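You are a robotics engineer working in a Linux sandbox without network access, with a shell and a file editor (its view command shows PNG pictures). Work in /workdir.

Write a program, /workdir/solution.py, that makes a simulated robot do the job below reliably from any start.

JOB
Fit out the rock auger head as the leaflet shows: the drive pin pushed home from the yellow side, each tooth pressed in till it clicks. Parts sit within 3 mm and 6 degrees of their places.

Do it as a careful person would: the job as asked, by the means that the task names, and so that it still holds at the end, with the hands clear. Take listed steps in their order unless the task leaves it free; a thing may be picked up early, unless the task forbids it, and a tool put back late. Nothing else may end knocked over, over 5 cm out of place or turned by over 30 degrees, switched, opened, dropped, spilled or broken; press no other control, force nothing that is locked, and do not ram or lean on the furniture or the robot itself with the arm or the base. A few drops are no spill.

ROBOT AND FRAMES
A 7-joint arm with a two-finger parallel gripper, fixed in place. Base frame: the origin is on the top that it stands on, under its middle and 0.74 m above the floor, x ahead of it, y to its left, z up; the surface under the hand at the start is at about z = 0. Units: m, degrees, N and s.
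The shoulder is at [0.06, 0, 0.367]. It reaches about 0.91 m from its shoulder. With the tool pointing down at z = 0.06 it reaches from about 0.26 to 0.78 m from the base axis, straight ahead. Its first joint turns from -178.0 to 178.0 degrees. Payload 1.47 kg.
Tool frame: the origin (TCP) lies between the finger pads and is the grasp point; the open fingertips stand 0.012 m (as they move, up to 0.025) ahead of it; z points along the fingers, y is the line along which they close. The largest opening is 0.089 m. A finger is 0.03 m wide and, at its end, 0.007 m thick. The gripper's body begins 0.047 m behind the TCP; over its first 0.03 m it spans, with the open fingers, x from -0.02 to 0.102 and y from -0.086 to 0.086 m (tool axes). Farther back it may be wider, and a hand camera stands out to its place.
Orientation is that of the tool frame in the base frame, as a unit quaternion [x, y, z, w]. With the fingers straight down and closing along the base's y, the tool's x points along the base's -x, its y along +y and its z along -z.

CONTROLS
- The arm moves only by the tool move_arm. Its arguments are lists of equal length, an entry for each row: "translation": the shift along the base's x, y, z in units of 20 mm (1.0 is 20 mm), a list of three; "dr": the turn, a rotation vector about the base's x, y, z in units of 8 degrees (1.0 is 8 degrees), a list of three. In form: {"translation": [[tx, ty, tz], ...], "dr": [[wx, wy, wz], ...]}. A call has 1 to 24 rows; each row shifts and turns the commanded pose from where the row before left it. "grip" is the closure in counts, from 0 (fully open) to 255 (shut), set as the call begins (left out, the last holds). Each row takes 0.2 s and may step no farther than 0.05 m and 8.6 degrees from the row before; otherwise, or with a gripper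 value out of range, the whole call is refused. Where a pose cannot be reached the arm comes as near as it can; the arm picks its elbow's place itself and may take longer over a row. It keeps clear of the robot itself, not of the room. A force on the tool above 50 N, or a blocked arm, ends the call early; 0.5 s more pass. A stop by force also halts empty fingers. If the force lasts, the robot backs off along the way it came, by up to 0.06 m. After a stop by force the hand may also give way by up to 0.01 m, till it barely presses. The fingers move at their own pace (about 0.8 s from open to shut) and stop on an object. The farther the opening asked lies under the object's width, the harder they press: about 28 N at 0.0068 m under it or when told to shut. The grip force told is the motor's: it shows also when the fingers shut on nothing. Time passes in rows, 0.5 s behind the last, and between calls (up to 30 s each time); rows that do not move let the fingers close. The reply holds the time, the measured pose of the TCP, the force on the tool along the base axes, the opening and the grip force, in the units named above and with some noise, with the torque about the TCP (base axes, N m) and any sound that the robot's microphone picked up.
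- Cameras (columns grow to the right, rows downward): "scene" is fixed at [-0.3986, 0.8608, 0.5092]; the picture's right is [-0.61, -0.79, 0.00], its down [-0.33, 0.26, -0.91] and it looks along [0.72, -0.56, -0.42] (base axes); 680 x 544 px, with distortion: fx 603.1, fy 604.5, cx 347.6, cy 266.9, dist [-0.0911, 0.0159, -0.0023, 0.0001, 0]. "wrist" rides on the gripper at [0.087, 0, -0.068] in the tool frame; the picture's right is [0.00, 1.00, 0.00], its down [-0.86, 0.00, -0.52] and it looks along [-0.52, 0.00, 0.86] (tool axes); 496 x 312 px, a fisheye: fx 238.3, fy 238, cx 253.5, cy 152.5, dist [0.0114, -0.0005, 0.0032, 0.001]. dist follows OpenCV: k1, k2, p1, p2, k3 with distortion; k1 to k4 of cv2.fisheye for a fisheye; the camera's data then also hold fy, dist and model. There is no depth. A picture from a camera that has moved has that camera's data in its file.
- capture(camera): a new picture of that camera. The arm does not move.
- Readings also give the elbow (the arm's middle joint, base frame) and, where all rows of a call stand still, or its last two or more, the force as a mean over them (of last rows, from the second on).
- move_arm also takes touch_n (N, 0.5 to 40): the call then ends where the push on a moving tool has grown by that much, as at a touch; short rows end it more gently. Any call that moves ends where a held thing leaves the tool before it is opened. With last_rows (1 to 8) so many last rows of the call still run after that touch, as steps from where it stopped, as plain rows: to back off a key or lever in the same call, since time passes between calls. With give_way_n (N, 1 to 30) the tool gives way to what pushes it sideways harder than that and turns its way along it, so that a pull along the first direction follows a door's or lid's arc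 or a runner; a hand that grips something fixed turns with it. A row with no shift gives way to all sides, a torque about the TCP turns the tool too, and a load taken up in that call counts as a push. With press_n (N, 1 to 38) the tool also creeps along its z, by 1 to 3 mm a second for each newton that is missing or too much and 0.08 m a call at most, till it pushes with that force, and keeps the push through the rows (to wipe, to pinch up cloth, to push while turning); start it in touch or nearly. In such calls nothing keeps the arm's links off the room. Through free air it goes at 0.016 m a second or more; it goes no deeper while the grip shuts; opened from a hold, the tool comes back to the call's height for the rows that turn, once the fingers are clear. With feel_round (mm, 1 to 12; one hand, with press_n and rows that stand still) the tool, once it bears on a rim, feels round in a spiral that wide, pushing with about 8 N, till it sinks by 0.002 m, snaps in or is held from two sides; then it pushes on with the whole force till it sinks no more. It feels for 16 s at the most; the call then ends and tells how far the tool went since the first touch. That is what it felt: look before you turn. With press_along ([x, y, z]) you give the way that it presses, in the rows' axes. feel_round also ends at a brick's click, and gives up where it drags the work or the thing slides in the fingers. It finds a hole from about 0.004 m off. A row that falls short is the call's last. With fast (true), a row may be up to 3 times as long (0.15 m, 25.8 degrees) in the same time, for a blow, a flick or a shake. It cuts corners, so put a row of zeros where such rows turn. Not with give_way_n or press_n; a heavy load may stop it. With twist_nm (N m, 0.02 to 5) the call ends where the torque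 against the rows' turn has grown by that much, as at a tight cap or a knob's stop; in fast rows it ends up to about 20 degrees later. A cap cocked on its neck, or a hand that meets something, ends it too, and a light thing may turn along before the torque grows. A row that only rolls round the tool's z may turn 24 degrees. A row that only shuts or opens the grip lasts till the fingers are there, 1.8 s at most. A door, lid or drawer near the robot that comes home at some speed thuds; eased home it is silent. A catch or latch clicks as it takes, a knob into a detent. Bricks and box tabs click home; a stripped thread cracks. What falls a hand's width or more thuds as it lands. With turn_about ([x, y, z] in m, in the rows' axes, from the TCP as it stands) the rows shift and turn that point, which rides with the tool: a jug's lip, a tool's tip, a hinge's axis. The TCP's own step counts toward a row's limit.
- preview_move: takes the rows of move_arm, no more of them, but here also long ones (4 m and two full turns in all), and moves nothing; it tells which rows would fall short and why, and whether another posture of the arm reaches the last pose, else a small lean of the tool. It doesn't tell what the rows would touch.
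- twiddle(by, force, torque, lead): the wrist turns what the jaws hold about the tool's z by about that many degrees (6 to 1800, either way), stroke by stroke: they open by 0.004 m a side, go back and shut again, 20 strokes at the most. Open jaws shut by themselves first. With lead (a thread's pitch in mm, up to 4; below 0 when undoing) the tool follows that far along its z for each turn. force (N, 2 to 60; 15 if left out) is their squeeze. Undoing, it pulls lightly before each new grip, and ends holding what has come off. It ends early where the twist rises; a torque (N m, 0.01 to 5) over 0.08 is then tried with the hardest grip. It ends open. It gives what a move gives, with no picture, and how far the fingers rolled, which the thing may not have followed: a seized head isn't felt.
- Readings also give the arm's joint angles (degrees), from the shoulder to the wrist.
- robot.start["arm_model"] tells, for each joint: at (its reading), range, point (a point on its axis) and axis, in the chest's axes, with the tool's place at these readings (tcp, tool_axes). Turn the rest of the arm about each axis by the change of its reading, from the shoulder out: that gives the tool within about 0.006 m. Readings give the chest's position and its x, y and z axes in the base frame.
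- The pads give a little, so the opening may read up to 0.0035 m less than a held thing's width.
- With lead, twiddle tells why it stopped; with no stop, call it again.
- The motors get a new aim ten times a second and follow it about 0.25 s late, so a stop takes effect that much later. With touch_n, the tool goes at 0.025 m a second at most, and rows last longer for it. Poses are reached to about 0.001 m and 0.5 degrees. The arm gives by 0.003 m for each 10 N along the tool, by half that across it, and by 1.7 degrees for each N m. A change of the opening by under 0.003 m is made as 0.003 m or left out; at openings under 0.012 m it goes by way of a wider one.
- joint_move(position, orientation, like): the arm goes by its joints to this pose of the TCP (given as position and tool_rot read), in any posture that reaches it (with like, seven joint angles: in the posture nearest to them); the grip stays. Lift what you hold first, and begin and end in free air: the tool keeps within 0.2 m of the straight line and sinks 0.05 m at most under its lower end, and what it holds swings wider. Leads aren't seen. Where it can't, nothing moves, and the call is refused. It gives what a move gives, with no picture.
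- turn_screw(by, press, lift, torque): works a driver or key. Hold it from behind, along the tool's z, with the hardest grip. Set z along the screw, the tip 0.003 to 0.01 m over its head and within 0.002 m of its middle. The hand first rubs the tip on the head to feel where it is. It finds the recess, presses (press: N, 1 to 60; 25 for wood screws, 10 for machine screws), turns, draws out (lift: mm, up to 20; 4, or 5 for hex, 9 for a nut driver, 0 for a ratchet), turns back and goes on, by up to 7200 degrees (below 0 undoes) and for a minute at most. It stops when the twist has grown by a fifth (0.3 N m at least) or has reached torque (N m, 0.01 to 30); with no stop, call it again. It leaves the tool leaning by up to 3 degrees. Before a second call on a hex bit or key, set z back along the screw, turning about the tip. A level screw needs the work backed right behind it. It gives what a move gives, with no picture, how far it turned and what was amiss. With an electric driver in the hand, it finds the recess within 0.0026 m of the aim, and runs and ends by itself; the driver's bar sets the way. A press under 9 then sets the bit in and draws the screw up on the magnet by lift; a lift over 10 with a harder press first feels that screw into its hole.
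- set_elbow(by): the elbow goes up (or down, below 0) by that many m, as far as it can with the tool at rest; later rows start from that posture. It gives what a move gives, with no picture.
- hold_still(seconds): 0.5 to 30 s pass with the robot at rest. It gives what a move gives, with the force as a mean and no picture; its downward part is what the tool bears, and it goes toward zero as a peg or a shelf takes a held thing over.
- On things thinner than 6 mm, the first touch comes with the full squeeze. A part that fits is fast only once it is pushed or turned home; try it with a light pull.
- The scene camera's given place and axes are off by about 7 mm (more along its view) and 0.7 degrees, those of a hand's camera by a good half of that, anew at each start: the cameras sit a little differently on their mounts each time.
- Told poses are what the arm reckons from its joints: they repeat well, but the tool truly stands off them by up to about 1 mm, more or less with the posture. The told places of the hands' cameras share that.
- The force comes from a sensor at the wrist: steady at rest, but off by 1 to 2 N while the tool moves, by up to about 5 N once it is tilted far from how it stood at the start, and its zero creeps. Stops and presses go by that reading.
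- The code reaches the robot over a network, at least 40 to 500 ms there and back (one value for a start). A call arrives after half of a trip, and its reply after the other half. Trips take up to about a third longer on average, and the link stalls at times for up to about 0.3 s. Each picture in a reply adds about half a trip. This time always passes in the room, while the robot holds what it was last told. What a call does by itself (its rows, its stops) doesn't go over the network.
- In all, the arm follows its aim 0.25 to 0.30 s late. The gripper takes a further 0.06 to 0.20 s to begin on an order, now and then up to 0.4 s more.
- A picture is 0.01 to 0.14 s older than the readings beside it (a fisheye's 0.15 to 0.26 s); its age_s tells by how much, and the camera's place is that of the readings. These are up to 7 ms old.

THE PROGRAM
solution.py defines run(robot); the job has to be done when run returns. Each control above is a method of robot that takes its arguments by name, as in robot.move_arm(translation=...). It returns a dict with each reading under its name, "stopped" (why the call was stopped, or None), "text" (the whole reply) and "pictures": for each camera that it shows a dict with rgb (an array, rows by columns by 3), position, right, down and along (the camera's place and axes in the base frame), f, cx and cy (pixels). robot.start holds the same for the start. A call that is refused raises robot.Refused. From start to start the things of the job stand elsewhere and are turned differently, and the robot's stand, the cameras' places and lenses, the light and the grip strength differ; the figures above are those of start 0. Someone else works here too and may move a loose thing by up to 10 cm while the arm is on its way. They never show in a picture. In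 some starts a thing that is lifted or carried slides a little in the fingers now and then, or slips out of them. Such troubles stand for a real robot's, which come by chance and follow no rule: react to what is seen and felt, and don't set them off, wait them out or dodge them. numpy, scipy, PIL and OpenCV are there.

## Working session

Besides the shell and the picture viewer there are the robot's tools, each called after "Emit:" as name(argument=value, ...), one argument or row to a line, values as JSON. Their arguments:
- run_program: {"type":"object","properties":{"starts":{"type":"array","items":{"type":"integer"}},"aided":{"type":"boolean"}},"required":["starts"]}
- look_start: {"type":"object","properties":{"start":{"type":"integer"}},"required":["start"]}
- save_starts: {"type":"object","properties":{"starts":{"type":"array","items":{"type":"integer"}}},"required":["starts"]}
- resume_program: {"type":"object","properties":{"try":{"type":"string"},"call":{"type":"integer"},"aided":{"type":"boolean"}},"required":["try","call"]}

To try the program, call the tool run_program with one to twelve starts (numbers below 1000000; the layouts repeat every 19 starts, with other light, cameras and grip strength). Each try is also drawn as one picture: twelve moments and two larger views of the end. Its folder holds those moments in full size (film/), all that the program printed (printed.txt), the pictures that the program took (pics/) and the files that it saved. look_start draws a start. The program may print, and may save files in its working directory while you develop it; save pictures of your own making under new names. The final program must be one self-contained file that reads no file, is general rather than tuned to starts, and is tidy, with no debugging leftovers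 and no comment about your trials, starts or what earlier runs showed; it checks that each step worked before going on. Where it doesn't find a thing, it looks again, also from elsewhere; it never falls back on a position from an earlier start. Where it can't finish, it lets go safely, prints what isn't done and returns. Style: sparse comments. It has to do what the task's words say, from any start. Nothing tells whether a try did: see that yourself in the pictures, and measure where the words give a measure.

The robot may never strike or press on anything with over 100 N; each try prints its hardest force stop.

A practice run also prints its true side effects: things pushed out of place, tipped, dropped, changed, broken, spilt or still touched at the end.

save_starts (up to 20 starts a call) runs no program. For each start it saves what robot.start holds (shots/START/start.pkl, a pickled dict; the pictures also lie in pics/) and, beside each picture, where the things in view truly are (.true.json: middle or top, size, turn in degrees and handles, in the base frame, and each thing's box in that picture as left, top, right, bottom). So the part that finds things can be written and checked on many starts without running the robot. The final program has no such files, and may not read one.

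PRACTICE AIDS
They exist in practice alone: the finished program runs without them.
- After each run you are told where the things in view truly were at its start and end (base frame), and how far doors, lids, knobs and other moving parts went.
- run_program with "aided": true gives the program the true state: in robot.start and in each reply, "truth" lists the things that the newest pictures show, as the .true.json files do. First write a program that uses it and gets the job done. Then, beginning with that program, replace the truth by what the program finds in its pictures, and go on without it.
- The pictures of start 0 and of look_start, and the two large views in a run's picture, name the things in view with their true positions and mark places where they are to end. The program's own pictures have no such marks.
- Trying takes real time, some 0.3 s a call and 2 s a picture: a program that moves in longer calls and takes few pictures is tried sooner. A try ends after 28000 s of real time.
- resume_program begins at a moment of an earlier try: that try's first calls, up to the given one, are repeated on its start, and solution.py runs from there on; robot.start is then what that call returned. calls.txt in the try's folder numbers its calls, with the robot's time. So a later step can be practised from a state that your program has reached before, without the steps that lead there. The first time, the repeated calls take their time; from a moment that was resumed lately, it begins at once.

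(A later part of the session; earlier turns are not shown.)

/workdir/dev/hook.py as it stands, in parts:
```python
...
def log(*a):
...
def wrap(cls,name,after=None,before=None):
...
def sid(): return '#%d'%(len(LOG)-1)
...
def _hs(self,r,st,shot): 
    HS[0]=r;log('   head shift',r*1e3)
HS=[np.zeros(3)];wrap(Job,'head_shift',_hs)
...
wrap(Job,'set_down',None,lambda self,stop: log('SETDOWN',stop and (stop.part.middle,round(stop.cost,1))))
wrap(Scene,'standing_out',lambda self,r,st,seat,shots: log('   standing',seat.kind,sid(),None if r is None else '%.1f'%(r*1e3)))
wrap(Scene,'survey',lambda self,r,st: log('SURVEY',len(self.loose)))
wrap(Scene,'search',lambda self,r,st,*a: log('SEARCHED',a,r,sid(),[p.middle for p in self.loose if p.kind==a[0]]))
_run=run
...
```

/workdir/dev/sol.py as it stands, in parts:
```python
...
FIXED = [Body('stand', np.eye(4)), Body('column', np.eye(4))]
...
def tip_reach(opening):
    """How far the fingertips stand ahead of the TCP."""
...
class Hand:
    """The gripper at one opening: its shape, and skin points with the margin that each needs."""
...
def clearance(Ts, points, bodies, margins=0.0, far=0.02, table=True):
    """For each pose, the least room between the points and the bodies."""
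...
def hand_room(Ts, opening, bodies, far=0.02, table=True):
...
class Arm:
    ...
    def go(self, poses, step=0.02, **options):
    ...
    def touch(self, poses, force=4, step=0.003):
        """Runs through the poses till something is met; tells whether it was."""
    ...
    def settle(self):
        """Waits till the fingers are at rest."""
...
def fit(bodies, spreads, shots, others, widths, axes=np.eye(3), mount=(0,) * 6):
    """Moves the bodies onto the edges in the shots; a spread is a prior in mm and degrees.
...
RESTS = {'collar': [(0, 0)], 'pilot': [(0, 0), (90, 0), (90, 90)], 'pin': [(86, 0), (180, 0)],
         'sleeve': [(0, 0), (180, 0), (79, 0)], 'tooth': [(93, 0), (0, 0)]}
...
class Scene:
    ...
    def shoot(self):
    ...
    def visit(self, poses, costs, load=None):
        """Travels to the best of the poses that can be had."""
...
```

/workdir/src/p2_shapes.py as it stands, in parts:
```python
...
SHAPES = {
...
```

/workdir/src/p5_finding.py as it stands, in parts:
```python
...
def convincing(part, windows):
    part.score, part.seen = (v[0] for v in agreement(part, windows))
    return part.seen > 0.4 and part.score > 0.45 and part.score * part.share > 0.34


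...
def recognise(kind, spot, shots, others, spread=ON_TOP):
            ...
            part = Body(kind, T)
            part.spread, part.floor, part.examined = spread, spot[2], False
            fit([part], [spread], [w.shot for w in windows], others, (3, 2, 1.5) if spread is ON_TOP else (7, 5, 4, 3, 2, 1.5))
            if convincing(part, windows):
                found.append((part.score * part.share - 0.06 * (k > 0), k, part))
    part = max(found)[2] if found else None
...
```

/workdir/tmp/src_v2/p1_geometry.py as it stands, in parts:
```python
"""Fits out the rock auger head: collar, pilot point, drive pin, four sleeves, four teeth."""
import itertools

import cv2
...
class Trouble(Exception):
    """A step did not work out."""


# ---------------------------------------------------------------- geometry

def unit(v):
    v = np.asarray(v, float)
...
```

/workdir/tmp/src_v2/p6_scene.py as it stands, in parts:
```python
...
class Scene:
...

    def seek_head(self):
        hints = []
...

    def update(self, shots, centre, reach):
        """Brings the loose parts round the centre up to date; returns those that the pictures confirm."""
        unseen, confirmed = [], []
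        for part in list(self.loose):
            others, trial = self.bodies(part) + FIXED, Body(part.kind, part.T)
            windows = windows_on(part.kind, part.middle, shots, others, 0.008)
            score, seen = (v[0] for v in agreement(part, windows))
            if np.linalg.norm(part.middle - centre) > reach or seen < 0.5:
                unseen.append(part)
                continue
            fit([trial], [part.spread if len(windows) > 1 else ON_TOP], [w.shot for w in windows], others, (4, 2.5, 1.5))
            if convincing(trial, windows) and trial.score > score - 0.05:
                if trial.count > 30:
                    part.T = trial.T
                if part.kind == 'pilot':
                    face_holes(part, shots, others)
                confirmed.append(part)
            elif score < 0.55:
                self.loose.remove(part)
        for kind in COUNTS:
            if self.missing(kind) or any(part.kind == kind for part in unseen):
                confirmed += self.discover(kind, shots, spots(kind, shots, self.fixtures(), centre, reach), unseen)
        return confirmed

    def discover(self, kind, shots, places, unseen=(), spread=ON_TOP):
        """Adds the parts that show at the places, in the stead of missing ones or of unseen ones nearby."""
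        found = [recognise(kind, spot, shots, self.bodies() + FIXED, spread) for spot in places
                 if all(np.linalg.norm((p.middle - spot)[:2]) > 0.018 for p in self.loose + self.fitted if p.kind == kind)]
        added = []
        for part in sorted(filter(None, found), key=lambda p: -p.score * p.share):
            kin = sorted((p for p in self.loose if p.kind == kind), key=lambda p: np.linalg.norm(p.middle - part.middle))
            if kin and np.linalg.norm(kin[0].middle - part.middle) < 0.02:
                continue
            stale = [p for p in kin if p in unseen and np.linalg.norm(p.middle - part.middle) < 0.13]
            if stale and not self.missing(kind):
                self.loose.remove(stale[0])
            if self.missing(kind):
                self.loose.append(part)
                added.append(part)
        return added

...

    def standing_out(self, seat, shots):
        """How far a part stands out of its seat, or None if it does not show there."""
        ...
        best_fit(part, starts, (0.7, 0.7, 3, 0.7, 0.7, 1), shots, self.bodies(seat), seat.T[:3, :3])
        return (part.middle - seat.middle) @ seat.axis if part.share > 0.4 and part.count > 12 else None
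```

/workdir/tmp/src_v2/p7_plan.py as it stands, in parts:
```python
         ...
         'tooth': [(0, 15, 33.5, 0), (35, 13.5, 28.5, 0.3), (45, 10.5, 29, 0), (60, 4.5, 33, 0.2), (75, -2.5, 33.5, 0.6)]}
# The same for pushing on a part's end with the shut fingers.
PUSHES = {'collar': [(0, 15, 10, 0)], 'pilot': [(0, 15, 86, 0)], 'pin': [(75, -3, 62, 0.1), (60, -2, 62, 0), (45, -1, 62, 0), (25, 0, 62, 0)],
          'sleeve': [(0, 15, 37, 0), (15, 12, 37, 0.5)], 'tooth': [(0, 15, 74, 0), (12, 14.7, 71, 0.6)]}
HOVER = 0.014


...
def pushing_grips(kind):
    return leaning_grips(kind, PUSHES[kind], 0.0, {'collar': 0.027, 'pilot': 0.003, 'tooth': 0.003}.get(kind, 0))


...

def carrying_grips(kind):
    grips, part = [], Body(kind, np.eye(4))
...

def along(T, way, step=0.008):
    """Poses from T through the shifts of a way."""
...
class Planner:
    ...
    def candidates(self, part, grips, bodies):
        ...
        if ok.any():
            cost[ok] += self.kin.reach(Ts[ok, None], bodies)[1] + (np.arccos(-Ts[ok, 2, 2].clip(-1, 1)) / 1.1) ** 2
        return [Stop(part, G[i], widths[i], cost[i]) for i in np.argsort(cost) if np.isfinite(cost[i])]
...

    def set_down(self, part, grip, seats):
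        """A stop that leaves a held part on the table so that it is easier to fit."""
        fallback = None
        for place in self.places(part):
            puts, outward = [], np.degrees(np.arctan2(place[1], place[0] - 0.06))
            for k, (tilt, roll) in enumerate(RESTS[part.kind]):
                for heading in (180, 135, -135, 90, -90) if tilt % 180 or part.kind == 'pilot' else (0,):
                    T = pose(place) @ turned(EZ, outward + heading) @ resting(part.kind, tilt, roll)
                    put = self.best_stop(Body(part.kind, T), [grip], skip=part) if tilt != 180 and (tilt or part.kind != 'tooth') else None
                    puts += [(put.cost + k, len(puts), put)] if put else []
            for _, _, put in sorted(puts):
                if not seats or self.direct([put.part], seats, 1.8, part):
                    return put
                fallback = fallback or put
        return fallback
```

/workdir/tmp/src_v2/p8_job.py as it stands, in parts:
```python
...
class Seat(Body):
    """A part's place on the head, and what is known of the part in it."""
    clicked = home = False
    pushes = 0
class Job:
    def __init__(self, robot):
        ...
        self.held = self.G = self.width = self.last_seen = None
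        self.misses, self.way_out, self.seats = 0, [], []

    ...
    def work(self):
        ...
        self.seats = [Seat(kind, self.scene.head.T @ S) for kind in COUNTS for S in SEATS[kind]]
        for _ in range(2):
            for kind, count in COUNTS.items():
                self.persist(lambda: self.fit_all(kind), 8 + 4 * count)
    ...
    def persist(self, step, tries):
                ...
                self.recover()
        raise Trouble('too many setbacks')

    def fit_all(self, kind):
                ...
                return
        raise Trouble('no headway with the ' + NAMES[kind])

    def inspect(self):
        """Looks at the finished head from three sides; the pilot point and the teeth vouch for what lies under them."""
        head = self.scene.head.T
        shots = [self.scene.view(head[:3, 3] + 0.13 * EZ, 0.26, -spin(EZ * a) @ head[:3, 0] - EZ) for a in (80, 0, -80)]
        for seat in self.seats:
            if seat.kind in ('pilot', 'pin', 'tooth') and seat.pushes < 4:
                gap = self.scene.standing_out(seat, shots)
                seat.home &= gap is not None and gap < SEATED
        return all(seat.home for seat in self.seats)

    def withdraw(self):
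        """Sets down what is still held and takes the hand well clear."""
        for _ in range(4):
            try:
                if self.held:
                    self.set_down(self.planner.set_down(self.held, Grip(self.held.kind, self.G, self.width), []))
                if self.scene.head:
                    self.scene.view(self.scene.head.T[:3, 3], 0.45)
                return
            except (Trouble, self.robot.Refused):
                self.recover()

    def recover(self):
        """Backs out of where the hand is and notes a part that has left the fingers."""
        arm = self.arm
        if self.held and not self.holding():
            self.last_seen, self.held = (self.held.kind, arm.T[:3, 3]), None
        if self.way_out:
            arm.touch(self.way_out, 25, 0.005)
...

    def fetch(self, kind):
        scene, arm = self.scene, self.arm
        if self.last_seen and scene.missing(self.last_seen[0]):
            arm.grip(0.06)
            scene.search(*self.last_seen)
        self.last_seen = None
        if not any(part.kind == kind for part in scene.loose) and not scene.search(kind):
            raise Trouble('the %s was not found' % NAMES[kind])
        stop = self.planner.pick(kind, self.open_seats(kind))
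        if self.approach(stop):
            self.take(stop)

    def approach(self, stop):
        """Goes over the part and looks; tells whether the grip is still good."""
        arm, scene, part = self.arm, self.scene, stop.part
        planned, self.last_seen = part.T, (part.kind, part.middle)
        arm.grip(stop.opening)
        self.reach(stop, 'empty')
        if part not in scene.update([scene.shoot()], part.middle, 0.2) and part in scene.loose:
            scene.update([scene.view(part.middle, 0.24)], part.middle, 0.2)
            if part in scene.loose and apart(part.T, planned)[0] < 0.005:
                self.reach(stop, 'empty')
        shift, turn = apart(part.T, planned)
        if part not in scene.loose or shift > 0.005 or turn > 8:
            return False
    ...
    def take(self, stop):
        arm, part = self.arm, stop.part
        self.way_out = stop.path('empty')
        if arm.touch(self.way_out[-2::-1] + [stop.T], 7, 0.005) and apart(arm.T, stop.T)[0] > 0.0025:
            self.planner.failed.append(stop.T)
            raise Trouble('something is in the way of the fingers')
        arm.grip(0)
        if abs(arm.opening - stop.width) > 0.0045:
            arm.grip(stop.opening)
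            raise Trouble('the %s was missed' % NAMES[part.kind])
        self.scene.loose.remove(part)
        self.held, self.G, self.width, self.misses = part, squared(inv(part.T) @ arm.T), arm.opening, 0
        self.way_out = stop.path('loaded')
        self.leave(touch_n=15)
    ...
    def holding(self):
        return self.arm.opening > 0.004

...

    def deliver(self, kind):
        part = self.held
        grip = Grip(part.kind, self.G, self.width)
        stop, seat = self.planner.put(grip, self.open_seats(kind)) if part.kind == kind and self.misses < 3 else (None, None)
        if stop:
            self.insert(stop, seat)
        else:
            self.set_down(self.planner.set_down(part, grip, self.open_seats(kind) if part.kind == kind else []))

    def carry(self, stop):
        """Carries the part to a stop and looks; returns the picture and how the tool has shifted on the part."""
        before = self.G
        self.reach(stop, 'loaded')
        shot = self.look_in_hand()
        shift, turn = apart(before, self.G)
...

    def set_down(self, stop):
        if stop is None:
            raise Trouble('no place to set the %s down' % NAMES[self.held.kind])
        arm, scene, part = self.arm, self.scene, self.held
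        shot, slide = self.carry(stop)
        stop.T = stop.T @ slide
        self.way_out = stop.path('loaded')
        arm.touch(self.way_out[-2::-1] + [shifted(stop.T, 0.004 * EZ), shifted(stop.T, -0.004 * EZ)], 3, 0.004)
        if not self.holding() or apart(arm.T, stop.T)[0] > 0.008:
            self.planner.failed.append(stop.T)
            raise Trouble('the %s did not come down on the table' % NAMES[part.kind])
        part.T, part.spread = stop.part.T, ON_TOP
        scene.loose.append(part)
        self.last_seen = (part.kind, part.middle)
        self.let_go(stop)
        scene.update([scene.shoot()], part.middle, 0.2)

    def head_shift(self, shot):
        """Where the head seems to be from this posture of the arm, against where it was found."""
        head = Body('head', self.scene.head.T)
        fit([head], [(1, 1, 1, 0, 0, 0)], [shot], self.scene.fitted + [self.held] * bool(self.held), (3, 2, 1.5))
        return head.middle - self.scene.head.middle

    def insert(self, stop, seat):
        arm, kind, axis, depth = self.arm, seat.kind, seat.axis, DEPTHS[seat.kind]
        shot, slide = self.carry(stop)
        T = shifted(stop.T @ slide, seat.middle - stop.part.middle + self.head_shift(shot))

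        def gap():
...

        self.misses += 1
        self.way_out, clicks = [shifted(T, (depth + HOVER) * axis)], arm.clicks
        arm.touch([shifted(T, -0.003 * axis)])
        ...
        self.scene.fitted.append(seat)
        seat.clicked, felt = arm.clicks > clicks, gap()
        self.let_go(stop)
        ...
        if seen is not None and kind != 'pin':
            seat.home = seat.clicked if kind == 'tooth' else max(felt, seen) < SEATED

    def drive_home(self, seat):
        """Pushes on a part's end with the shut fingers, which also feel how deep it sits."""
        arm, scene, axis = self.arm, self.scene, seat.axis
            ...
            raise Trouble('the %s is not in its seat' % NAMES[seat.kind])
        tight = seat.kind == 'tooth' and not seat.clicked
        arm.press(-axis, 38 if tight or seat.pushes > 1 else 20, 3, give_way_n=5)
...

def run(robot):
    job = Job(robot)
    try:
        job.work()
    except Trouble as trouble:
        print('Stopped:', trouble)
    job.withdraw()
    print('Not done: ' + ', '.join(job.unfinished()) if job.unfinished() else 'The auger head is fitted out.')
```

```bash
cd /workdir/src; python3 - <<'E'
def sub(fn,a,b):
    s=open(fn).read();assert s.count(a)==1,(fn,a,s.count(a));open(fn,'w').write(s.replace(a,b))
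def between(fn,a,b,new):
    s=open(fn).read();i=s.index(a);j=s.index(b,i) if b else len(s);open(fn,'w').write(s[:i]+new+s[j:])
sub('p5_finding.py',"part.spread, part.floor, part.examined = spread, spot[2], False","part.spread, part.floor = spread, spot[2]")
sub('p5_finding.py',"""    part.score, part.seen = (v[0] for v in agreement(part, windows))
    return part.seen > 0.4 and part.score > 0.45 and part.score * part.share > 0.34
""","""    part.score, seen = (v[0] for v in agreement(part, windows))
    part.merit = part.score * part.share
    return seen > 0.4 and part.score > 0.45 and part.merit > 0.34
""")
sub('p5_finding.py',"part.score * part.share - 0.06","part.merit - 0.06")
sub('p6_scene.py',"""    def seek_head(self):""","""    def views(self, wishes):
        shots = []
        for wish in wishes:
            with contextlib.suppress(Trouble):
                shots.append(self.view(*wish))
        return shots

    def seat_views(self):
        head = self.head.T
        return self.views((head[:3, 3] + 0.13 * EZ, 0.26, -spin(EZ * a) @ head[:3, 0] - EZ) for a in (80, 0, -80))

    def seek_head(self):""")
sub('p1_geometry.py',"import itertools\n","import contextlib\nimport functools\nimport itertools\n")
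between('p6_scene.py',"    def update(","    def standing_out(",'''    def update(self, shots, centre, reach):
        """Brings the loose parts round the centre up to date; returns those that the pictures confirm."""
        unseen, confirmed = [], []
        for part in list(self.loose):
            others, trial = self.bodies(part) + FIXED, Body(part.kind, part.T)
            windows = windows_on(part.kind, part.middle, shots, others, 0.008)
            score, seen = (v[0] for v in agreement(part, windows))
            if np.linalg.norm(part.middle - centre) > reach or seen < 0.5:
                unseen.append(part)
                continue
            fit([trial], [part.spread if len(windows) > 1 else ON_TOP], [w.shot for w in windows], others, (4, 2.5, 1.5))
            good = convincing(trial, windows) and trial.score > score - 0.05
            if trial.merit < 0.55 and score > 0.3:
                rival = recognise(part.kind, np.r_[part.middle[:2], part.floor], shots, others)
                if rival and rival.merit > trial.merit + 0.15 and rival.count > 25:
                    trial, good = rival, True
            if good:
                if trial.count > 25:
                    part.T = trial.T
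                if part.kind == 'pilot':
                    face_holes(part, shots, others)
                confirmed.append(part)
            elif score < 0.55:
                self.loose.remove(part)
        for kind in COUNTS:
            if self.missing(kind) or any(part.kind == kind for part in unseen):
                confirmed += self.discover(kind, shots, spots(kind, shots, self.fixtures(), centre, reach), unseen)
        return confirmed

    def unexplained(self, kind, places):
        known = [p.middle for p in self.loose + self.fitted if p.kind == kind]
        return [spot for spot in places if all(np.linalg.norm((p - spot)[:2]) > 0.018 for p in known)]

    def discover(self, kind, shots, places, unseen=(), spread=ON_TOP):
        """Adds the parts that show at the places, in the stead of missing ones or of unseen ones nearby."""
        found = [recognise(kind, spot, shots, self.bodies() + FIXED, spread) for spot in self.unexplained(kind, places)]
        added = []
        for part in sorted(filter(None, found), key=lambda p: -p.merit):
            kin = sorted((p for p in self.loose if p.kind == kind), key=lambda p: np.linalg.norm(p.middle - part.middle))
            if kin and np.linalg.norm(kin[0].middle - part.middle) < 0.02:
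                continue
            stale = [p for p in kin if p in unseen and np.linalg.norm(p.middle - part.middle) < 0.13]
            if stale and not self.missing(kind):
                self.loose.remove(stale[0])
            if self.missing(kind):
                self.loose.append(part)
                added.append(part)
        return added

    def examine(self, kind, spot):
        """Looks closely at a patch of the part's colour: the part may lie there askew or half hidden."""
        out = unit((spot - self.head.T[:3, 3]) * [1, 1, 0])
        shots = self.views((spot + 0.015 * EZ, 0.22, -spin(EZ * a) @ out - 1.3 * EZ) for a in (-60, 0, 60))
        places = spots(kind, shots, self.fixtures(), spot, 0.06)[:2]
        return self.discover(kind, shots, places) or self.discover(kind, shots, places, spread=ASKEW)

    def search(self, kind, near=None):
        """Looks for a part that is missing: where it was last, on the head, all over the table, under the flight."""
        centre, lacking, shots, examined = self.head.T[:3, 3], self.missing(kind), [], []
        sides = [spin(EZ * a) @ self.head.T[:3, 0] for a in (0, 90, -90, 45, -45, 135, -135)]
        rounds = [[] if near is None else [(near * [1, 1, 0], 0.32, -EZ)],
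                  [(centre + 0.06 * (side + EZ), 0.3, -side - 2 * EZ) for side in sides[:3]],
                  [(centre + 0.28 * side, 0.45, -EZ) for side in sides[:3] + sides[5:]],
                  [(centre + 0.09 * side, 0.28, -side - EZ) for side in sides]]
        for wishes in filter(None, rounds):
            shots += self.views(wishes)
            self.update(shots, centre, 0.65)
            for floor in (0.066, 0.014) if len(shots) > 2 else ():
                if self.missing(kind) >= lacking:
                    self.discover(kind, shots, spots(kind, shots, self.fitted, centre, 0.12, floor), spread=ASKEW)
            for spot in self.unexplained(kind, spots(kind, shots, self.bodies(), centre, 0.65))[:2]:
                if self.missing(kind) >= lacking and all(np.linalg.norm(spot - other) > 0.04 for other in examined):
                    examined.append(spot)
                    self.examine(kind, spot)
            if self.missing(kind) < lacking:
                return True
        return False

''')
sub('p6_scene.py',"""        return (part.middle - seat.middle) @ seat.axis if part.share > 0.4 and part.count > 12 else None
""","""        if part.count > 12 and convincing(part, windows_on(part.kind, part.middle, shots, self.bodies(seat), 0.004)):
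            return (part.middle - seat.middle) @ seat.axis
""")

# planner
sub('p7_plan.py',"""HOVER = 0.014
""","""# For setting down: tilt and roll at rest, a further tilt from which the part falls to that, and a cost.
LAYS = {'collar': [(0, 0, 0, 0)], 'pilot': [(0, 0, 0, 0), (90, 0, 0, 1), (90, 90, 0, 1)], 'pin': [(86, 0, 0, 0), (86, 0, 25, 1)],
        'sleeve': [(0, 0, 0, 0), (79, 0, 0, 1), (79, 0, 18, 1.4), (79, 0, 35, 2)], 'tooth': [(93, 0, 0, 0), (93, 0, -25, 1.5)]}
HOVER, ALOFT = 0.014, 0.003
""")
sub('p7_plan.py',"PUSHES = {'collar': [(0, 15, 10, 0)]","PUSHES = {'collar': [(0, 15, 10, 0), (10, 8, 9, 0.6)]")
sub('p7_plan.py',"# The same for pushing on a part's end with the shut fingers.","# The same for pushing on a part's end with the fingertips.")
sub('p7_plan.py',"""    return leaning_grips(kind, PUSHES[kind], 0.0, {'collar': 0.027, 'pilot': 0.003, 'tooth': 0.003}.get(kind, 0))
""","""    return leaning_grips(kind, PUSHES[kind], 0.038 * (kind == 'collar'), 0.003 * (kind in ('pilot', 'tooth')))
""")
between('p7_plan.py',"def carrying_grips(","def along(",'''def lean_cost(Ts):
    return (np.arccos(-Ts[:, 2, 2].clip(-1, 1)) / 1.1) ** 2


def laying_cost(kind, grip):
    """The least that it costs to set a part down from this grip."""
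    best = 4.0
    for tilt, roll, more, cost in LAYS[kind]:
        Ts = resting(kind, tilt + more, roll) @ grip.rolls
        clear = apply(Ts, Hand.at(grip.width + 0.008).corners)[..., 2].min(1) > 0
        best = np.min(cost + 0.5 * lean_cost(Ts[clear]), initial=best)
    return best


@functools.lru_cache(None)
def carrying_grips(kind):
    grips, part = [], Body(kind, np.eye(4))
    depths = {'pilot': (4, 13), 'pin': (-2, 3.5, 6)}.get(kind, (3.5, 8, 13))
    for (z, width), lean, side, depth in itertools.product(HANDLES[kind], range(0, 181, 15), (0, -9, 9), depths):
        G = pose(z * MM * EZ) @ turned(EY, lean) @ pose([side * MM, 0, tip_reach(width * MM) - depth * MM], DOWN)
        if (depth > 0 or width == 16) and hand_room(G[None], width * MM, [part], table=False)[0] > -0.0004:
            cost = abs(side) / 25 + 0.6 * (depth < 5) + abs(z - part.middle[2] / MM) / 35
            for twist in (0, -12, 12) if kind in ('pilot', 'pin') else (0,):
                grips += variants(kind, turned(EZ, twist) @ G, width * MM, cost + abs(twist) / 10)
    for grip in grips:
        grip.cost += laying_cost(kind, grip)
    return grips


''')
sub('p7_plan.py',"(np.arccos(-Ts[ok, 2, 2].clip(-1, 1)) / 1.1) ** 2","lean_cost(Ts[ok])")
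between('p7_plan.py',"    def set_down(",None,'''    def set_down(self, part, grip, seats):
        """A stop just over the table that leaves a held part easier to fit; its rest is the part as it then lies."""
        fallback = None
        for place in self.places(part):
            puts, outward = [], np.degrees(np.arctan2(place[1], place[0] - 0.06))
            for tilt, roll, more, cost in LAYS[part.kind]:
                for heading in (180, 135, -135, 90, -90) if tilt or part.kind == 'pilot' else (0,):
                    at = pose(place) @ turned(EZ, outward + heading)
                    goal = Body(part.kind, shifted(at @ resting(part.kind, tilt + more, roll), ALOFT * EZ))
                    put = self.best_stop(goal, [grip], skip=part)
                    if put:
                        put.rest = Body(part.kind, at @ resting(part.kind, tilt, roll))
                        puts.append((put.cost + cost, len(puts), put))
            for _, _, put in sorted(puts):
                if not seats or self.direct([put.rest], seats, 1.8, part):
                    return put
                fallback = fallback or put
        return fallback

''')
E
cd ../dev; ./build.sh; cat t_plan2.py | head -40
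```

```text
from t_plan import *
def nm(s): return '%d%s w%d c%.1f'%(round(angle(-s.G[:3,2],EZ)),'ts'[int(s.G[2,0]<-1e-6)],s.width*1e3,s.cost)
for L in [int(a) for a in sys.argv[1:]] or range(19):
    arm,sc,pl=world(L);t=time.time();out=[]
    pts=np.array([b.middle[:2] for b in sc.loose+[sc.head,sc.block]],np.float32);hull=cv2.convexHull(pts)
    sc.ground=np.array([(x,y,0) for x in np.arange(-.2,.9,.02) for y in np.arange(-.9,.9,.02) if cv2.pointPolygonTest(hull,(x,y),False)>0])
    for kind in COUNTS:
        seats=[Body(kind,sc.head.T@S) for S in SEATS[kind]];n=0
        while seats and n<10:
            n+=1;parts=[p for p in sc.loose if p.kind==kind]
            d=pl.direct(parts,seats,2.0)
            if d:
                sc.loose.remove(d[0].part);seats.remove(d[1].part);sc.fitted.append(d[1].part)
                if d[0].cost>1.2: out.append(kind[:3]+' '+nm(d[0]))
                continue
            cg=carrying_grips(kind)
            picks=[s for s in [pl.best_stop(p,cg) for p in parts] if s]
            if not picks: out.append('**NONE %s %s'%(kind,[p.middle[:2] for p in parts]));break
            s=min(picks,key=lambda s:s.cost);put=pl.set_down(s.part,Grip(kind,s.G,s.width),seats)
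            out.append('MOVE %s (%.2f,%.2f) %s -> %s'%(kind[:3],*s.part.middle[:2],nm(s),put and '(%.2f,%.2f) c%.1f'%(*put.part.middle[:2],put.cost)))
            if not put: break
            s.part.T=put.part.T
    print(L,'%.0fs'%(time.time()-t),' | '.join(out),flush=True)
```

```bash
cd /workdir/src; python3 - <<'E'
def sub(fn,a,b):
    s=open(fn).read();assert s.count(a)==1,(fn,a,s.count(a));open(fn,'w').write(s.replace(a,b))
def between(fn,a,b,new):
    s=open(fn).read();i=s.index(a);j=s.index(b,i) if b else len(s);open(fn,'w').write(s[:i]+new+s[j:])
f='p8_job.py'
sub('p1_geometry.py','''    """A step did not work out."""
''','''    """A step did not work out."""


class Stuck(Exception):
    """The job cannot go on."""
''')
sub(f,"clicked = home = False","clicked = home = doubted = False")
sub(f,"self.misses, self.way_out, self.seats = 0, [], []","self.attempts, self.way_out, self.seats = 0, [], []")
sub(f,"""        for _ in range(2):
            for kind""","""        for _ in range(3):
            for kind""")
sub(f,"raise Trouble('too many setbacks')","raise Stuck('too many setbacks')")
sub(f,"raise Trouble('no headway with the '","raise Stuck('no headway with the '")
between(f,"    def inspect(","        if self.way_out:",'''    def inspect(self):
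        """Looks at the finished head; the pilot point and the teeth vouch for what lies under them."""
        shots, fine = self.scene.seat_views(), True
        for seat in self.seats:
            if seat.kind in ('pilot', 'pin', 'tooth') and seat.home and not seat.doubted:
                gap = self.scene.standing_out(seat, shots)
                if gap is None or gap > 0.004:
                    seat.home, seat.doubted, seat.pushes, fine = False, True, 0, False
        return fine

    def withdraw(self):
        """Sets down what is still held and takes the hand well clear."""
        self.recover()
        if self.held:
            self.deliver(None)
        if self.scene.head:
            self.scene.view(self.scene.head.T[:3, 3], 0.45)

    def recover(self):
        """Backs out of where the hand is and notes a part that has left the fingers."""
        arm = self.arm
        arm.settle()
        if self.held and arm.opening < 0.004:
            self.last_seen, self.held = (self.held.kind, arm.wake), None
''')
between(f,"    def fetch(","    def approach(",'''    def fetch(self, kind):
        scene = self.scene
        if self.last_seen and scene.missing(self.last_seen[0]):
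            self.retrieve(*self.last_seen)
        elif any(part.kind == kind for part in scene.loose):
            stop = self.planner.pick(kind, self.open_seats(kind))
            if self.approach(stop):
                self.take(stop)
        elif not self.retrieve(kind) and not self.retrieve(kind, scene.head.middle):
            raise Stuck('the %s was not found' % NAMES[kind])

    def retrieve(self, kind, near=None):
        """Looks for a lost part, also in the seats if it was lost near them."""
        scene, self.last_seen = self.scene, None
        self.arm.grip(0.06)
        if near is not None and np.linalg.norm((near - scene.head.middle)[:2]) < 0.11:
            shots = scene.seat_views()
            for seat in self.open_seats(kind):
                if not seat.pushes and scene.standing_out(seat, shots) is not None:
                    scene.fitted.append(seat)
                    return True
        return scene.search(kind, near)

''')
sub(f,"""            arm.grip(stop.opening)
            raise Trouble('the %s was missed' % NAMES[part.kind])
        self.scene.loose.remove(part)
        self.held, self.G, self.width, self.misses =""","""            arm.grip(stop.opening)
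            self.planner.failed.append(stop.T)
            raise Trouble('the %s was missed' % NAMES[part.kind])
        self.held, self.G, self.width, self.attempts =""")
sub(f,"""        self.way_out = stop.path('empty')
        if arm.touch(""","""        self.scene.loose.remove(part)
        self.way_out = stop.path('empty')
        if arm.touch(""")
sub(f,"return self.arm.opening > 0.004","return abs(self.arm.opening - self.width) < 0.004")
between(f,"    def deliver(","    def carry(",'''    def deliver(self, kind):
        """Fits the held part if that can be done, else sets it down."""
        part, seats = self.held, self.open_seats(kind) if self.held.kind == kind else []
        grip, stop = Grip(part.kind, self.G, self.width), None
        self.attempts += 1
        if self.holding() and seats and self.attempts <= 4:
            stop, seat = self.planner.put(grip, seats)
            if stop:
                return self.insert(stop, seat)
        if self.holding() and self.attempts <= 6:
            stop = self.planner.set_down(part, grip, seats)
        return self.set_down(stop) if stop else self.abandon()

''')
between(f,"    def set_down(","    def head_shift(",'''    def set_down(self, stop):
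        arm, scene, part = self.arm, self.scene, self.held
        stop.T = stop.T @ self.carry(stop)[1]
        self.way_out = stop.path('loaded')
        arm.touch(self.way_out[-2::-1] + [stop.T, shifted(stop.T, -(ALOFT + 0.004) * EZ)], 3, 0.004)
        if not self.holding() or apart(arm.T, stop.T)[0] > 0.009:
            self.planner.failed.append(stop.T)
            raise Trouble('the %s did not come down on the table' % NAMES[part.kind])
        part.T, part.spread, part.floor = stop.rest.T, ON_TOP, 0.0
        scene.loose.append(part)
        self.last_seen = (part.kind, part.middle)
        self.let_go(stop)
        scene.update([scene.shoot()], part.middle, 0.2)

    def abandon(self):
        """Lowers the held part on a free place, however it sits in the fingers, and lets go."""
        arm, part = self.arm, self.held
        poses = [pose(place + 0.12 * EZ, spin(EZ * a) @ DOWN) for place in self.planner.places(part) for a in range(0, 360, 45)]
        if poses:
            with contextlib.suppress(Trouble):
                self.scene.visit(np.array(poses), np.arange(len(poses)) // 8 * 0.3, apply(inv(self.G), part.shape.points))
        self.way_out = [arm.aim]
        arm.touch([shifted(arm.aim, (0.028 - arm.aim[2, 3]) * EZ)], 3, 0.004)
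        arm.grip(arm.opening + 0.02)
        self.last_seen, self.held = (part.kind, arm.T[:3, 3]), None
        self.leave()

''')
sub(f,"        self.misses += 1\n","")
sub(f,"seat.clicked, felt = arm.clicks > clicks, gap()","seat.clicked, seat.pushes, felt = arm.clicks > clicks, 0, gap()")
sub(f,"else max(felt, seen) < SEATED","else max(felt, seen - 0.001) < SEATED")
sub(f,'"""Pushes on a part\'s end with the shut fingers, which also feel how deep it sits."""','"""Pushes on a part\'s end with the fingertips, which also feel how deep it sits."""')
sub(f,"""        arm.grip(0)
        self.reach(stop, 'loaded')""","""        arm.grip(stop.width)
        self.reach(stop, 'loaded')""")
sub(f,"""        tight = seat.kind""","""        seat.clicked &= (arm.T[:3, 3] - T[:3, 3]) @ axis < 0.003
        tight = seat.kind""")
between(f,"def run(robot)",None,'''def run(robot):
    job = Job(robot)
    try:
        job.work()
    except Exception as error:
        print('Stopped:', error)
    with contextlib.suppress(Stuck):
        job.persist(job.withdraw, 8)
    print('Not done: ' + ', '.join(job.unfinished()) if job.unfinished() else 'The auger head is fitted out.')
''')
E
cd ../dev; python3 - <<'E'
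s=open('hook.py').read()
s=s.replace("wrap(Scene,'standing_out'","wrap(Job,'abandon',None,lambda self: log('ABANDON'))\nwrap(Scene,'examine',lambda self,r,st,*a: log('   examined',a,sid(),[(p.middle,round(angle(p.axis,EZ))) for p in r]))\n_w=Job.work\ndef _work(self):\n    try: _w(self)\n    except Exception: log('CRASH',traceback.format_exc());raise\nJob.work=_work\nwrap(Scene,'standing_out'")
s=s.replace("[p.middle for p in self.loose if p.kind==a[0]]","[(p.middle,round(angle(p.axis,EZ))) for p in self.loose if p.kind==a[0]]")
s=s.replace("    HS[0]=r;log('   head shift',r*1e3)","    HS[0]=r;log('   head shift',r*1e3)")
open('hook.py','w').write(s)
E
./mk.sh
cat > t_plan3.py <<'E'
from t_plan import *
def nm(s): return '%d%s w%d c%.1f'%(round(angle(-s.G[:3,2],EZ)),'ts'[int(s.G[2,0]<-1e-6)],s.width*1e3,s.cost)
rng=np.random.default_rng(int(sys.argv[1]))
for L in [int(a) for a in sys.argv[2:]] or range(19):
    arm,sc,pl=world(L)
    pts=np.array([b.middle[:2] for b in sc.loose+[sc.head,sc.block]],np.float32);hull=cv2.convexHull(pts)
    sc.ground=np.array([(x,y,0) for x in np.arange(-.2,.9,.02) for y in np.arange(-.9,.9,.02) if cv2.pointPolygonTest(hull,(x,y),False)>0])
    for kind in COUNTS:
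        seats=[Body(kind,sc.head.T@S) for S in SEATS[kind]]
        parts=[p for p in sc.loose if p.kind==kind]
        for p in parts: sc.loose.remove(p)
        print(L,kind,'push',[(lambda s: s and nm(s))(pl.best_stop(s,pushing_grips(kind),True)) for s in seats]) if kind=='collar' else 0
        for tilt,roll in RESTS[kind][1:]:
            p=parts[rng.integers(len(parts))]
            while True:
                T=pose(np.r_[p.middle[:2]+rng.normal(0,0.04,2),0])@turned(EZ,rng.uniform(0,360))@resting(kind,tilt,roll)
                if clearance(T[None],SHAPES[kind].points,sc.bodies()+FIXED,table=False)[0]>0: break
            b=Body(kind,T);sc.loose.append(b);t=time.time();out=[]
            for n in range(4):
                try: s=pl.pick(kind,seats)
                except Trouble as e: out.append('**'+str(e));break
                g=Grip(s.part.kind,s.G,s.width)
                put=pl.put(g,seats)[0] if s.part.kind==kind else None
                if put: out.append('fit '+nm(s)+'/%.1f'%put.cost);break
                put=pl.set_down(s.part,g,seats if s.part.kind==kind else [])
                out.append(s.part.kind[:3]+' '+nm(s)+(' -> %d c%.1f'%(angle(put.part.axis,EZ),put.cost) if put else ' **NONE'))
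                if not put: break
                s.part.T=put.rest.T
            sc.loose.remove(b)
            print(L,kind,tilt,roll,T[:2,3],'%.0fs'%(time.time()-t),' | '.join(out),flush=True)
        sc.fitted+=seats
E
(python3 t_plan3.py 0 0 1 2 3 4 > ../tmp/o1.txt 2>&1 &  python3 t_plan3.py 0 5 6 7 8 9 > ../tmp/o2.txt 2>&1; wait); cat ../tmp/o1.txt ../tmp/o2.txt
```

```text
0 collar push ['0t w38 c0.0']
0 pilot 90 0 [0.2  0.44] 4s pil 120s w38 c2.3 -> 89 c0.2 | pil 105s w38 c1.4 -> 89 c0.1 | fit 45s w38 c1.2/0.5
0 pilot 90 90 [0.2  0.46] 3s pil 105t w38 c1.4 -> 89 c0.1 | fit 45s w38 c1.2/0.5
0 pin 180 0 [0.23 0.32] 1s pin 165t w9 c1.7 -> 110 c1.0 | fit 78s w16 c0.1/0.0
0 sleeve 180 0 [0.4  0.62] 5s sle 165t w23 c2.2 -> 113 c1.3 | fit 30s w34 c1.7/0.0
0 sleeve 79 0 [0.14 0.49] 1s fit 45t w34 c1.5/0.1
0 tooth 0 0 [0.44 0.28] 1s fit 0t w25 c0.1/0.1
1 collar push ['0t w38 c0.0']
1 pilot 90 0 [ 0.48 -0.08] 0s fit 45s w38 c1.4/0.5
1 pilot 90 90 [ 0.51 -0.16] 2s pil 105s w38 c1.4 -> 89 c0.1 | fit 45s w38 c1.2/0.5
1 pin 180 0 [ 0.24 -0.28] 1s pin 150t w9 c1.7 -> 110 c0.4 | fit 78s w16 c0.0/0.1
1 sleeve 180 0 [ 0.44 -0.22] 2s sle 165t w23 c2.2 -> 113 c0.7 | fit 30s w34 c1.4/0.0
1 sleeve 79 0 [ 0.72 -0.3 ] 2s sle 90t w23 c1.5 -> 79 c0.0 | fit 30s w34 c1.3/0.0
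1 tooth 0 0 [ 0.4  -0.19] 1s fit 0t w25 c0.3/0.1
2 collar push ['0t w38 c0.0']
2 pilot 90 0 [0.49 0.46] 1s too 90s w28 c0.4 -> 92 c0.0 | **no grip on the pilot can be reached
2 pilot 90 90 [0.49 0.4 ] 3s pil 75t w38 c1.4 -> 89 c0.2 | fit 30s w38 c1.5/0.2
2 pin 180 0 [0.52 0.24] 1s pin 165t w9 c1.5 -> 110 c0.9 | fit 90t w16 c0.9/0.0
2 sleeve 180 0 [0.31 0.18] 2s sle 165t w23 c2.2 -> 113 c0.7 | fit 45t w34 c1.5/0.2
2 sleeve 79 0 [0.34 0.2 ] 4s sle 75t w23 c1.7 -> 79 c0.0 | fit 45t w34 c1.5/0.2
2 tooth 0 0 [0.83 0.26] 1s fit 45t w25 c0.5/0.1
3 collar push ['0t w38 c0.0']
3 pilot 90 0 [0.52 0.22] 2s pil 90s w38 c2.2 -> 89 c0.1 | fit 30s w38 c1.5/0.2
3 pilot 90 90 [0.42 0.29] 0s fit 45s w38 c1.4/0.5
3 pin 180 0 [0.44 0.02] 1s pin 165t w9 c1.7 -> 110 c0.9 | fit 78s w16 c0.0/0.0
3 sleeve 180 0 [0.56 0.38] 3s sle 165t w23 c2.2 -> 113 c0.7 | fit 45t w34 c1.5/0.1
3 sleeve 79 0 [0.6  0.39] 1s fit 30s w34 c1.3/0.0
3 tooth 0 0 [0.25 0.07] 1s fit 45s w25 c0.5/0.1
4 collar push ['0t w38 c0.0']
4 pilot 90 0 [0.26 0.28] 0s fit 60t w38 c1.8/1.2
4 pilot 90 90 [0.39 0.22] 0s **no grip on the pilot can be reached
4 pin 180 0 [0.17 0.32] 1s pin 150t w9 c1.8 -> 110 c0.4 | fit 78t w16 c0.0/0.1
4 sleeve 180 0 [0.42 0.56] 2s sle 165t w23 c2.2 -> 113 c0.7 | fit 45t w34 c1.5/0.1
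4 sleeve 79 0 [0.15 0.42] 1s fit 45t w34 c1.5/0.1
4 tooth 0 0 [0.42 0.08] 1s fit 0t w25 c0.3/0.1
5 collar push ['0t w38 c0.0']
5 pilot 90 0 [0.24 0.26] 1s pil 120t w38 c3.4 -> 89 c0.2 | fit 30s w38 c1.5/0.2
5 pilot 90 90 [0.24 0.28] 2s pil 120s w38 c2.3 -> 89 c1.0 | fit 30s w38 c1.5/0.2
5 pin 180 0 [0.29 0.41] 1s pin 165t w9 c1.5 -> 110 c0.9 | fit 78s w16 c0.3/0.0
5 sleeve 180 0 [0.75 0.2 ] 4s sle 165t w23 c2.2 -> 113 c0.7 | fit 45s w34 c1.5/0.1
5 sleeve 79 0 [0.52 0.18] 0s **no grip on the sleeve can be reached
5 tooth 0 0 [0.38 0.48] 1s fit 0t w25 c0.0/0.1
6 collar push ['0t w38 c0.0']
6 pilot 90 0 [0.3  0.25] 1s pil 105s w38 c1.4 -> 89 c0.1 | fit 30s w38 c1.3/0.2
6 pilot 90 90 [0.33 0.17] 0s fit 60t w38 c1.4/1.1
6 pin 180 0 [0.22 0.01] 1s pin 150t w9 c1.7 -> 110 c0.4 | fit 78t w16 c0.0/0.1
6 sleeve 180 0 [0.44 0.3 ] 2s sle 165t w23 c2.2 -> 113 c0.7 | fit 30s w34 c1.4/0.0
6 sleeve 79 0 [0.46 0.33] 1s fit 30s w34 c1.4/0.0
6 tooth 0 0 [0.61 0.12] 1s fit 0t w25 c0.0/0.1
7 collar push ['0t w38 c0.0']
7 pilot 90 0 [ 0.3  -0.53] 0s fit 45s w38 c2.3/0.5
7 pilot 90 90 [ 0.31 -0.44] 2s pil 60t w38 c3.2 -> 0 c1.0 | fit 0t w38 c0.0/0.0
7 pin 180 0 [ 0.3  -0.04] 1s pin 165t w9 c1.6 -> 110 c0.9 | fit 78t w16 c0.0/0.1
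7 sleeve 180 0 [ 0.55 -0.18] 3s sle 165t w23 c2.2 -> 113 c0.7 | fit 45s w34 c1.5/0.1
7 sleeve 79 0 [ 0.51 -0.18] 1s fit 45t w34 c1.5/0.1
7 tooth 0 0 [ 0.14 -0.17] 1s fit 45s w25 c0.5/0.1
8 collar push ['0t w38 c0.0']
8 pilot 90 0 [0.42 0.21] 0s fit 30s w38 c1.5/0.2
8 pilot 90 90 [0.54 0.2 ] 0s fit 45s w38 c1.4/0.5
8 pin 180 0 [0.32 0.25] 1s pin 165t w9 c1.5 -> 110 c0.9 | fit 78s w16 c0.0/0.0
8 sleeve 180 0 [0.6  0.26] 2s sle 165t w23 c2.2 -> 113 c0.7 | fit 45t w34 c1.5/0.1
8 sleeve 79 0 [0.75 0.15] 2s sle 75s w34 c1.4 -> 79 c0.0 | fit 30s w34 c1.3/0.0
8 tooth 0 0 [0.42 0.09] 3s fit 45s w25 c1.2/0.1
9 collar push ['0t w38 c0.0']
9 pilot 90 0 [0.13 0.62] 2s pil 90s w38 c1.3 -> 89 c0.0 | fit 30s w38 c1.4/0.2
9 pilot 90 90 [0.23 0.59] 1s pil 90s w38 c1.3 -> 89 c0.0 | fit 30s w38 c1.4/0.2
9 pin 180 0 [0.21 0.22] 1s pin 165t w9 c1.7 -> 110 c0.8 | fit 78t w16 c0.0/0.1
9 sleeve 180 0 [0.47 0.53] 3s sle 165t w23 c2.2 -> 113 c0.7 | fit 45s w34 c1.5/0.1
9 sleeve 79 0 [0.51 0.48] 2s sle 75s w34 c1.4 -> 79 c0.0 | fit 30s w34 c1.3/0.0
9 tooth 0 0 [0.19 0.37] 1s fit 0t w25 c0.3/0.1
```

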